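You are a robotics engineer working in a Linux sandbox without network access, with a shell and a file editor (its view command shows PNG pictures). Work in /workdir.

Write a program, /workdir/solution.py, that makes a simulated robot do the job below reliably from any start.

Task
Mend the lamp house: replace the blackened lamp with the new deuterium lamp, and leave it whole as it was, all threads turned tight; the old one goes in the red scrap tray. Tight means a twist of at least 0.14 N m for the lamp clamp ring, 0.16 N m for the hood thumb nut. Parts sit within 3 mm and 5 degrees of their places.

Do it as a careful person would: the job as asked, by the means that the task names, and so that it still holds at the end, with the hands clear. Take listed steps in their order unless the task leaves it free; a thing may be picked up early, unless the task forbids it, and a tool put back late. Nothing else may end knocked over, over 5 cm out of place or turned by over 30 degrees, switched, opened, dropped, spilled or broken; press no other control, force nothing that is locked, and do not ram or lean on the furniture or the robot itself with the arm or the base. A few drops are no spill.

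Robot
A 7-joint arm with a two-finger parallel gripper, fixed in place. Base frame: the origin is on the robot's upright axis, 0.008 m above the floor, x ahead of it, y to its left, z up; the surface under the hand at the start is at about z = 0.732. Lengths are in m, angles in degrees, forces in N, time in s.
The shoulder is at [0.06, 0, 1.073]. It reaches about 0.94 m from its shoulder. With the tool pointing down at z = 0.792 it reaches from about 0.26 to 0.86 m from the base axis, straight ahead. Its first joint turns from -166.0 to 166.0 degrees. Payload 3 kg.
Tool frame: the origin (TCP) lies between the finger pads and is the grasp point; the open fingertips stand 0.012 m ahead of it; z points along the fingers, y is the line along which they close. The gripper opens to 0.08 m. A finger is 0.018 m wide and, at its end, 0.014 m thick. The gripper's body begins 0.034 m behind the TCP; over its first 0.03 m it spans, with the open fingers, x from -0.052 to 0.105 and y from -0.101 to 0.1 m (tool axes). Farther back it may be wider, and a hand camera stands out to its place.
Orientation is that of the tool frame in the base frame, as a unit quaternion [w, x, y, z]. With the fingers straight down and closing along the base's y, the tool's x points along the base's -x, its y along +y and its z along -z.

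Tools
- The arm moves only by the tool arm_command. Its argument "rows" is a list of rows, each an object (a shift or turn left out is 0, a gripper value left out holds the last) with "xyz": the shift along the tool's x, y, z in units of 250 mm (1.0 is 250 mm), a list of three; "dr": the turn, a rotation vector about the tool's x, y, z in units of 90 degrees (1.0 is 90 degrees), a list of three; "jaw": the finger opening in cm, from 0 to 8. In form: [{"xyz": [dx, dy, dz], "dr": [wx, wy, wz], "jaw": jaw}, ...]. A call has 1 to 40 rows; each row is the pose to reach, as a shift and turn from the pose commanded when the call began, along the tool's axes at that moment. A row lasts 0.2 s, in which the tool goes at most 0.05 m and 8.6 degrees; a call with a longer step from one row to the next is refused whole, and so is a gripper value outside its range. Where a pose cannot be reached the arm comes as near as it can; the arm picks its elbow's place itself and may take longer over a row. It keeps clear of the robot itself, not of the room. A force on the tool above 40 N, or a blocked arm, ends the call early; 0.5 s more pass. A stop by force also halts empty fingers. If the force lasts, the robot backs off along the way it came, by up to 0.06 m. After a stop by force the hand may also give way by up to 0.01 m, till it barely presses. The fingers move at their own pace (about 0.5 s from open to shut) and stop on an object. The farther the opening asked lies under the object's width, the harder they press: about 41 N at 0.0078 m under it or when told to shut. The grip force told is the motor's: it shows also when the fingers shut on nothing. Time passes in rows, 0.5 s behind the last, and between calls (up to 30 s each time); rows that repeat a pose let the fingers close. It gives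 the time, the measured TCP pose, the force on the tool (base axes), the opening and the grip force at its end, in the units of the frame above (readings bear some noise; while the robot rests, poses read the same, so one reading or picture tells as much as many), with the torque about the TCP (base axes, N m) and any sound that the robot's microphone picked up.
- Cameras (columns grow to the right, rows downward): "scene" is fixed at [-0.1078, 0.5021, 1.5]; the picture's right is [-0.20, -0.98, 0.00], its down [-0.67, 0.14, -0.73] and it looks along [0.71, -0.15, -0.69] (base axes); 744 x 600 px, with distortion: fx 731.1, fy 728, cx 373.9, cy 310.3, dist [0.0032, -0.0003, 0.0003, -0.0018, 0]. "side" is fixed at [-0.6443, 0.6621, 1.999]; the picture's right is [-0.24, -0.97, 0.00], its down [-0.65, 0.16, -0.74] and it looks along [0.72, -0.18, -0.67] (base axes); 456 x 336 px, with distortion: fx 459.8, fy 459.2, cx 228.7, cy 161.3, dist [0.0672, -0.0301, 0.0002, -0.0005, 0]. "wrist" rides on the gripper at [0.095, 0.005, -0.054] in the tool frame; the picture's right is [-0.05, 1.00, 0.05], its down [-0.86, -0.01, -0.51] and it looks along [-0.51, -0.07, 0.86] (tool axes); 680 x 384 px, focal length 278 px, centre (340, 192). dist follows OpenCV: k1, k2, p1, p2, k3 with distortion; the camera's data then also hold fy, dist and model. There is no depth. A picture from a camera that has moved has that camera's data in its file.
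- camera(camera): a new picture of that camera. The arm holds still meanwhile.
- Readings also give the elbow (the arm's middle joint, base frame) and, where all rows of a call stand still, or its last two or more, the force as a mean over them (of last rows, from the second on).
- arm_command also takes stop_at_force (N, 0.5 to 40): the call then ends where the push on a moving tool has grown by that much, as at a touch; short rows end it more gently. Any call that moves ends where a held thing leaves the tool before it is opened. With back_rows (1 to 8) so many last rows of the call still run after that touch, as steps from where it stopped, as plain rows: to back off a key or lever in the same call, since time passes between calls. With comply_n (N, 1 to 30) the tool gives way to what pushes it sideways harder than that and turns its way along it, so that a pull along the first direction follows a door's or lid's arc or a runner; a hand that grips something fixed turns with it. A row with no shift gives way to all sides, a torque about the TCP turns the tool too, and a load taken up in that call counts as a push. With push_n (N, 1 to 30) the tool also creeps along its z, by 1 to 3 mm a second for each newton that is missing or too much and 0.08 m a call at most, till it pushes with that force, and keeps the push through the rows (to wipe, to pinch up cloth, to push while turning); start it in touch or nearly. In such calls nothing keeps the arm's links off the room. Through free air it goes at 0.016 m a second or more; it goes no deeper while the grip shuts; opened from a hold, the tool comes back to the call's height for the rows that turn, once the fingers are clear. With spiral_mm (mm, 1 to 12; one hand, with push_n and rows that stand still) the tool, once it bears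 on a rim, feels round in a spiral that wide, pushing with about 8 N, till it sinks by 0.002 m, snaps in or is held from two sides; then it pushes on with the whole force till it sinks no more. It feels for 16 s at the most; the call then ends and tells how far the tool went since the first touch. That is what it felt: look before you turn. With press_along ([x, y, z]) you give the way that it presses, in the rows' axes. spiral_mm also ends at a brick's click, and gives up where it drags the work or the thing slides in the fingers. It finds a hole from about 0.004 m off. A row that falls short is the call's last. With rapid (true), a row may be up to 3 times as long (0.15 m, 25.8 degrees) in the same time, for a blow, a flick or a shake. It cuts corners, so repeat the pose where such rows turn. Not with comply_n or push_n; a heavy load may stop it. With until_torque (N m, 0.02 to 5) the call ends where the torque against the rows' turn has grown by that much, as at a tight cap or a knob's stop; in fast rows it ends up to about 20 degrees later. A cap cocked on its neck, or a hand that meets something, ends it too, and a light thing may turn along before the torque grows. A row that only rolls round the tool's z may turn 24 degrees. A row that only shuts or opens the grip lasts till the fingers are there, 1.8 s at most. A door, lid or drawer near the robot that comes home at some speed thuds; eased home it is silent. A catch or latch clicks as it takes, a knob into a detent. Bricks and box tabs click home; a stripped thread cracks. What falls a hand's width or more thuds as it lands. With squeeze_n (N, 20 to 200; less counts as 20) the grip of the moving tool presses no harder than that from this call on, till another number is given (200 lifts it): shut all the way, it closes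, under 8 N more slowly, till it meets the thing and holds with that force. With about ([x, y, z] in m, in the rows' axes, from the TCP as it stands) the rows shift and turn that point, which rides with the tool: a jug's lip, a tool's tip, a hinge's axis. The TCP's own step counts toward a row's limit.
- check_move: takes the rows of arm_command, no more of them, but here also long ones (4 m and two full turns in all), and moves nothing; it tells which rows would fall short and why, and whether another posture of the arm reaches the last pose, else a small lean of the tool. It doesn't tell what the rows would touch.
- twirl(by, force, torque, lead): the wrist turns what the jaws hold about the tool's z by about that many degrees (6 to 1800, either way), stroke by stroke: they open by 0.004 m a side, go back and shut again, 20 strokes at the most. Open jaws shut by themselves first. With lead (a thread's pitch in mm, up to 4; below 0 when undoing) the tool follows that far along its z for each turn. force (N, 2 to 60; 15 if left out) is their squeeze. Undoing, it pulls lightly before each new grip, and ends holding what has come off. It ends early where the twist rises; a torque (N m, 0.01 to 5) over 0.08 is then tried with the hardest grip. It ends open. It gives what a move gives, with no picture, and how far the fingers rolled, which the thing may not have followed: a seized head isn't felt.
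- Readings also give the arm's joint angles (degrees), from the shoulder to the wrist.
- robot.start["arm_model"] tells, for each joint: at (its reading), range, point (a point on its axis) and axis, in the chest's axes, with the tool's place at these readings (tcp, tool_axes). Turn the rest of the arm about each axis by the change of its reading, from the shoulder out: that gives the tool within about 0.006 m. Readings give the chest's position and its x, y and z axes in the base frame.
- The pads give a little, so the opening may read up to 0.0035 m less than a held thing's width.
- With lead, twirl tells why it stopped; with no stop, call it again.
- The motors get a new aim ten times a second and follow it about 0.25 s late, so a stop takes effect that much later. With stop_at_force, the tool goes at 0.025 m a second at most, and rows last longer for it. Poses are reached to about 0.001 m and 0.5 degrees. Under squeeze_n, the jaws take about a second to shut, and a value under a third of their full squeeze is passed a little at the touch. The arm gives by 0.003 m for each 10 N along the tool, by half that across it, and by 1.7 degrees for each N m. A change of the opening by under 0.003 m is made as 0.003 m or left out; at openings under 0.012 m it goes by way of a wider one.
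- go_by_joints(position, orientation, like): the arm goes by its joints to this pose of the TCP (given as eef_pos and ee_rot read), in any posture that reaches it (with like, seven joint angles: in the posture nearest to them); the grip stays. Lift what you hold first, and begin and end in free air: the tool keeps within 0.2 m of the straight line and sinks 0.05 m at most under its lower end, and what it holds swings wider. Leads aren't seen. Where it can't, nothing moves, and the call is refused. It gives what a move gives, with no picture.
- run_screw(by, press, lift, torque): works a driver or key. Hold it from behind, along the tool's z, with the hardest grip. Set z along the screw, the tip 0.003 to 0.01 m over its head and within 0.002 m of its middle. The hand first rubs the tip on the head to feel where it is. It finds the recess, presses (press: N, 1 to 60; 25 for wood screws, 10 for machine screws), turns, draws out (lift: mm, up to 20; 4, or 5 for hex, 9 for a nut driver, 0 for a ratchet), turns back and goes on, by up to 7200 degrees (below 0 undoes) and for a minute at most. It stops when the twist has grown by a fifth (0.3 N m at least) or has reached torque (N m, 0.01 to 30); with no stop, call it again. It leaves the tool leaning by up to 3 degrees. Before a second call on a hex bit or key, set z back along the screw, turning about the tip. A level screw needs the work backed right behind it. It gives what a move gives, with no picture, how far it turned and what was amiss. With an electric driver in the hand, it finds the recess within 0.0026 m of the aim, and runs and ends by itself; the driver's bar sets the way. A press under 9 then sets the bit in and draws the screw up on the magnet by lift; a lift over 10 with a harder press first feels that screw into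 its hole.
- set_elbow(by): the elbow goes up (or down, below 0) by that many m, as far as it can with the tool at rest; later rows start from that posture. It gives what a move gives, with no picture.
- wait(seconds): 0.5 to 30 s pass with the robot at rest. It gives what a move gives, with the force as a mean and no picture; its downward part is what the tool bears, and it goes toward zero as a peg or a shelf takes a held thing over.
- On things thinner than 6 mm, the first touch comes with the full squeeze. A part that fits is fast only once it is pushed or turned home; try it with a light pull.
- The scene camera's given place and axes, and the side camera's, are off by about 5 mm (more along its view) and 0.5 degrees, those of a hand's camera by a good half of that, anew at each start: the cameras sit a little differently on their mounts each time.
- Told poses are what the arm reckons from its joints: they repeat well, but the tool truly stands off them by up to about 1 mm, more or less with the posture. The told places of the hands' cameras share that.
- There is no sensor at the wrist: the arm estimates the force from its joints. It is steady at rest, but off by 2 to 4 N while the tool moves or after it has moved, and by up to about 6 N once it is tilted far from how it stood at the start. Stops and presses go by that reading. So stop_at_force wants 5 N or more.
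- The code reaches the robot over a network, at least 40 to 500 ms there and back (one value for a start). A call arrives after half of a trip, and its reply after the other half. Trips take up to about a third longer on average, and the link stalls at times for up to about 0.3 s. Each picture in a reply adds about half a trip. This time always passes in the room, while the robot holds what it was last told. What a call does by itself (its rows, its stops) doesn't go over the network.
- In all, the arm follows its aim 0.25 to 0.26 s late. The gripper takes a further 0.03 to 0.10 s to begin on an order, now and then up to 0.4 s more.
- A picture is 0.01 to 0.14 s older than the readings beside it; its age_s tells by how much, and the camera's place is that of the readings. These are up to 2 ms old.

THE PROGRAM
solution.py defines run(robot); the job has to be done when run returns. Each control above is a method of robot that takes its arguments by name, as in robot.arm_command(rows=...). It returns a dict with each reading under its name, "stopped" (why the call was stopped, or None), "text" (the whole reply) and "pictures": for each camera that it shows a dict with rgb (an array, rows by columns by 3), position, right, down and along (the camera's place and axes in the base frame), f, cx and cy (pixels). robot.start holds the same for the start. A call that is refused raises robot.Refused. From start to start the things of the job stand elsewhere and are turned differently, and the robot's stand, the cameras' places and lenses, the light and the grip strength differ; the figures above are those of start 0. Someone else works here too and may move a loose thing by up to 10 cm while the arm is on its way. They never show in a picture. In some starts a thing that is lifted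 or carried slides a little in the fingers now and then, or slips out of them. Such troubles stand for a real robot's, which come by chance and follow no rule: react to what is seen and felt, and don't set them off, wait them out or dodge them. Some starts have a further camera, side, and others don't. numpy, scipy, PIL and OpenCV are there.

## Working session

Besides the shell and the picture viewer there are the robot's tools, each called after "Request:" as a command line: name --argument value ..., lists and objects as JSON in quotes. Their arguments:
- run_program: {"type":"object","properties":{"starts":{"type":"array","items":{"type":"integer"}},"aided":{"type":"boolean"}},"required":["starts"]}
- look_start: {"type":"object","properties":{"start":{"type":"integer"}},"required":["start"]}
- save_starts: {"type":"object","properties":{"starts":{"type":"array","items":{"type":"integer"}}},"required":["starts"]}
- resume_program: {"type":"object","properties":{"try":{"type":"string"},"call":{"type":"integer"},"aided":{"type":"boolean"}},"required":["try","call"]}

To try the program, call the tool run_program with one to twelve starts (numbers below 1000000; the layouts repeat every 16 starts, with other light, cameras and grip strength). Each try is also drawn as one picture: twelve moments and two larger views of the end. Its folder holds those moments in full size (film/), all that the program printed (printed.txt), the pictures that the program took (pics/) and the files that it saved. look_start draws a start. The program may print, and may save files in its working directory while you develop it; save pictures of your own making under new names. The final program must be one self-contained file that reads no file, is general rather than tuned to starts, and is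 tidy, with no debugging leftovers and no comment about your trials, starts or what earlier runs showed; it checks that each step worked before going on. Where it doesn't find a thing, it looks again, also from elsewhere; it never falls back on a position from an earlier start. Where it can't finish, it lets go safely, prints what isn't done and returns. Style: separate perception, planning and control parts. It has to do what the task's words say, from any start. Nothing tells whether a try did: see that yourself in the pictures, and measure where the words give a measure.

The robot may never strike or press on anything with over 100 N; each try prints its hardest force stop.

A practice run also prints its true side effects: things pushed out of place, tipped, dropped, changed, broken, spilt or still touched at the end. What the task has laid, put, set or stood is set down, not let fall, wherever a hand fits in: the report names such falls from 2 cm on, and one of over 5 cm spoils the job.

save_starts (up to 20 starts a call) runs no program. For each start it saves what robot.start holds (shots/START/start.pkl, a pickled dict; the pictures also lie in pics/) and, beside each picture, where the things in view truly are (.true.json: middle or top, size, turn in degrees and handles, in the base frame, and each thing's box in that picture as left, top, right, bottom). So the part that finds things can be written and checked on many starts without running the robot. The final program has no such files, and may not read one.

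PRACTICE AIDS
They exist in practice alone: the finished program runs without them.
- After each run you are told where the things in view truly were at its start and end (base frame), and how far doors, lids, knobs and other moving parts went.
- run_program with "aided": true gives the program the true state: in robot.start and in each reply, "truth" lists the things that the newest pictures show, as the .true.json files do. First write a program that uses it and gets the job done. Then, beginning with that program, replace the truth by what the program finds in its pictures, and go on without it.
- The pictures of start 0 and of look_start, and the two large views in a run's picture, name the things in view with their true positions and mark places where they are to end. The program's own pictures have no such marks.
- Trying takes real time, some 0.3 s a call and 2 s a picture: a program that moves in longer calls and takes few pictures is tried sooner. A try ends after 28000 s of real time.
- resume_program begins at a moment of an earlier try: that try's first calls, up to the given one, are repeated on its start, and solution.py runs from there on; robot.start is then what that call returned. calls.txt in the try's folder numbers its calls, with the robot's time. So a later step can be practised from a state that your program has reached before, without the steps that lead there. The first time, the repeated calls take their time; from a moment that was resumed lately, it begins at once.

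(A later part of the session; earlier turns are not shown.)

View /workdir/runs/046_start8007/film.png

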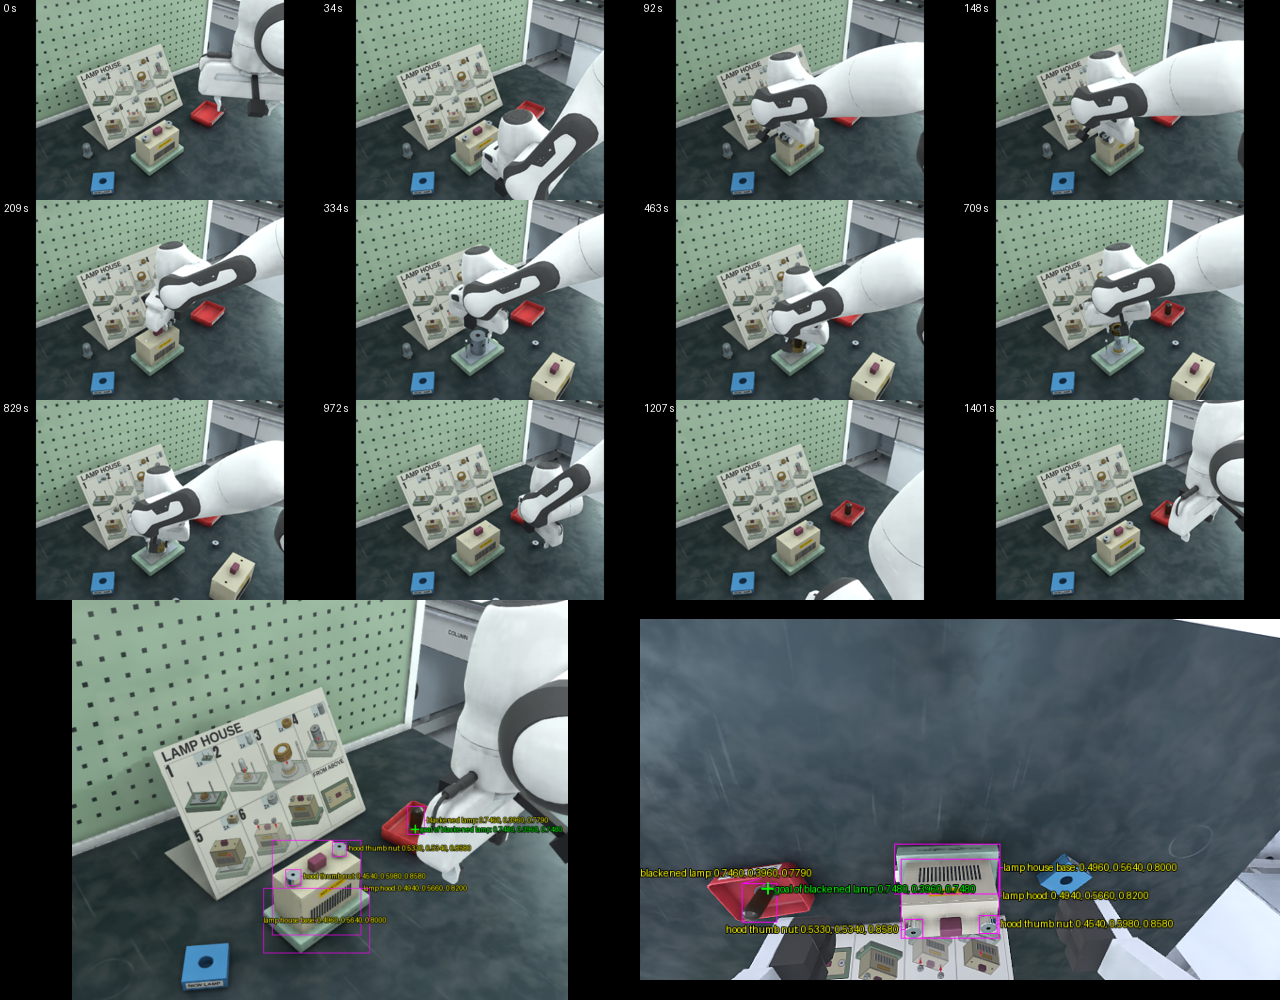

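View /workdir/runs/046_start8008/film.png

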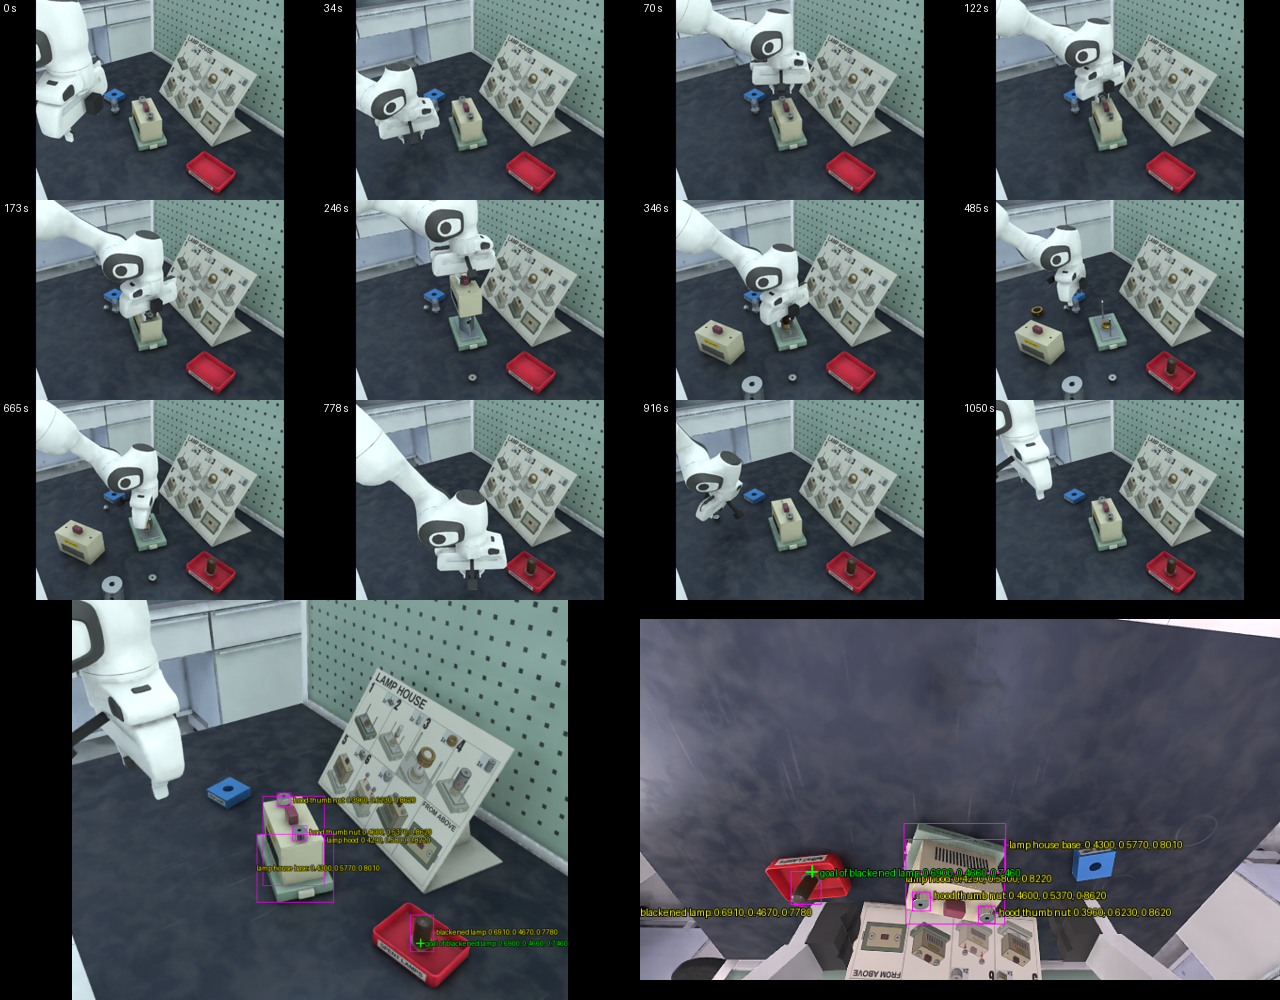

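View /tmp/inner.png

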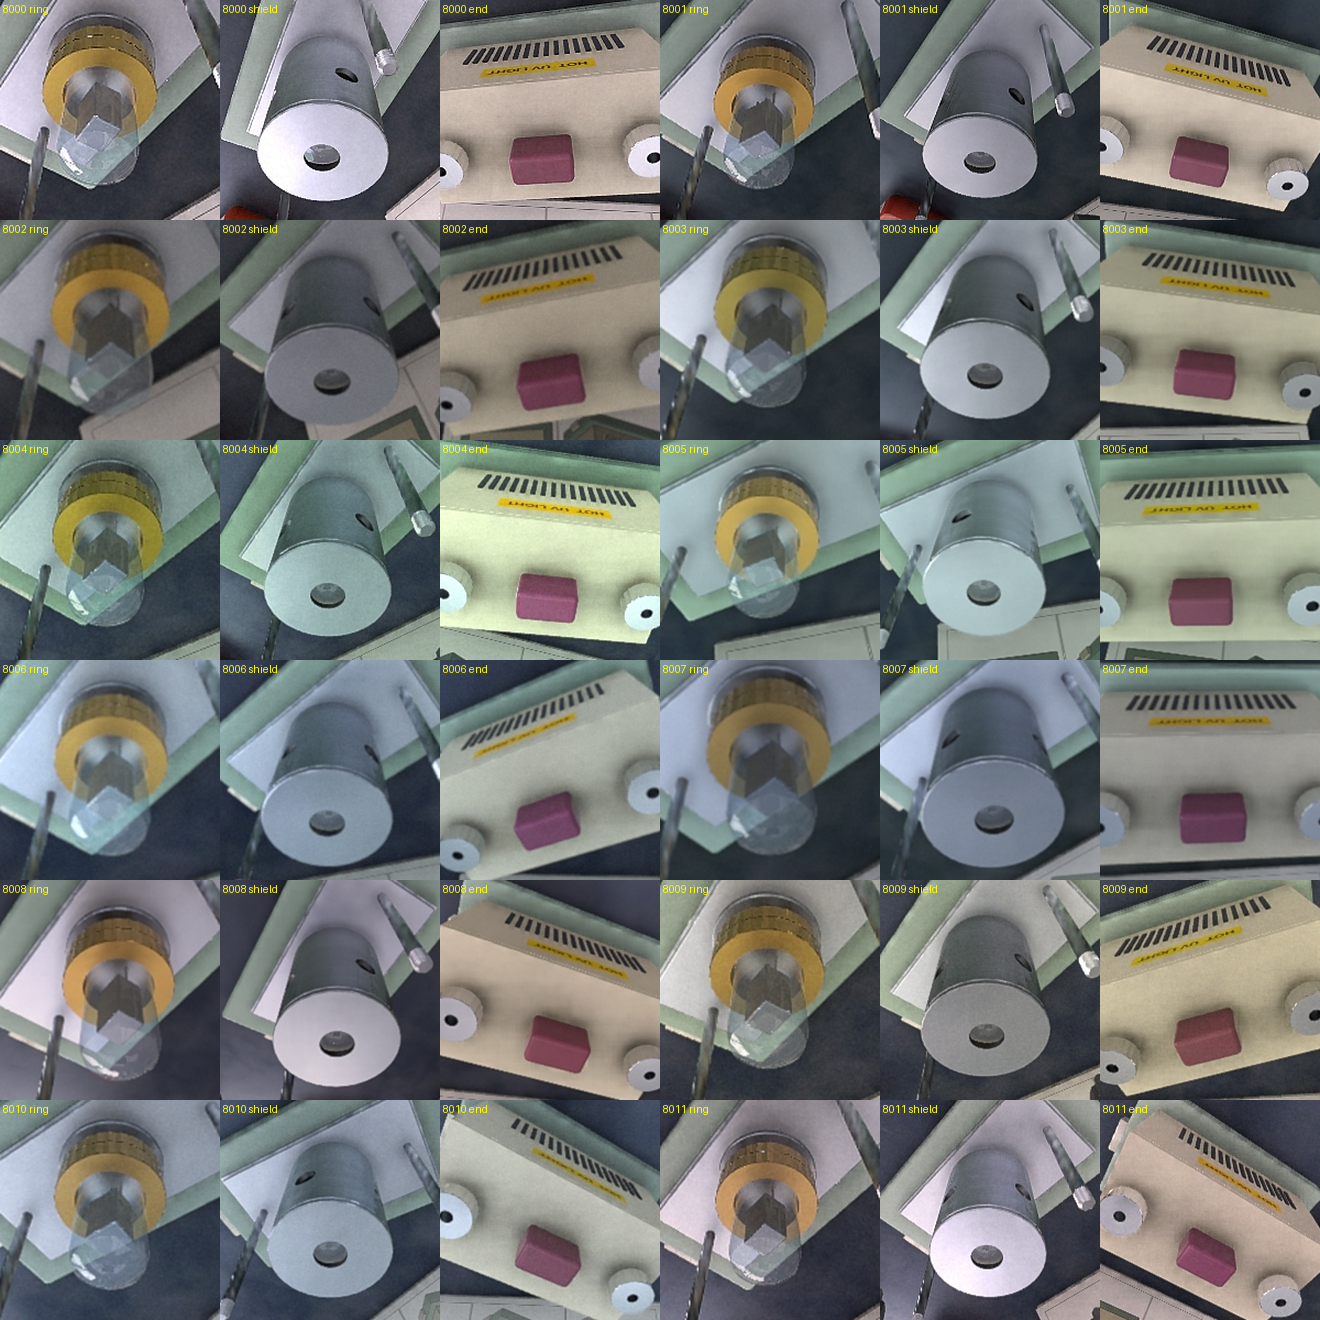

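View /tmp/ends.png

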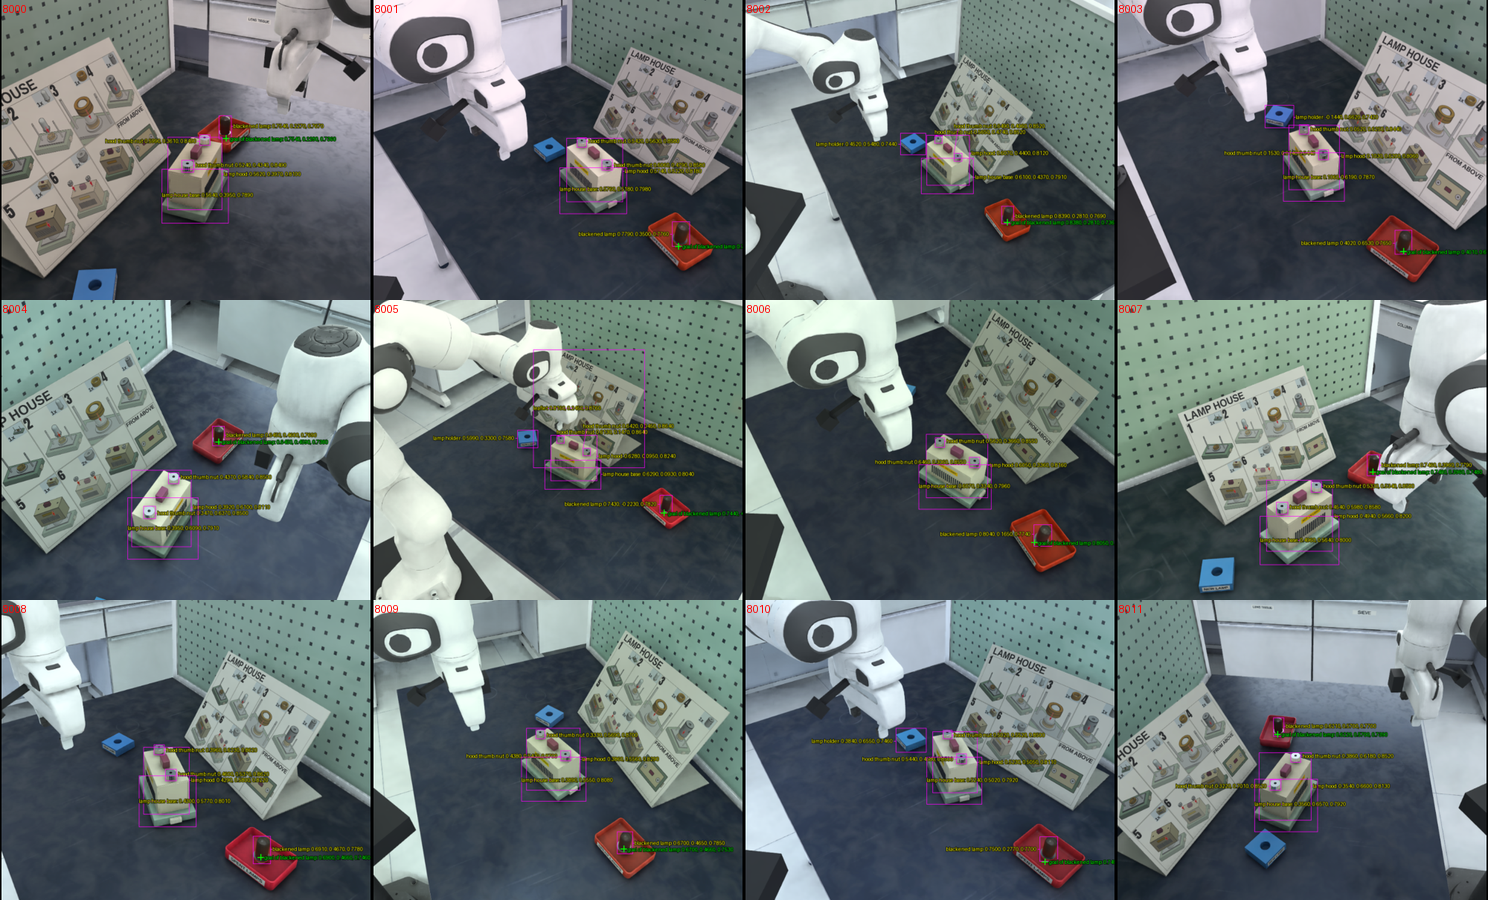

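```bash
cd /workdir && md5sum solution.py runs/046_start8011/solution.py && grep -c "" solution.py
```

```text
67116a588e7a8f117aea20afc015499d  solution.py
67116a588e7a8f117aea20afc015499d  runs/046_start8011/solution.py
2128
```

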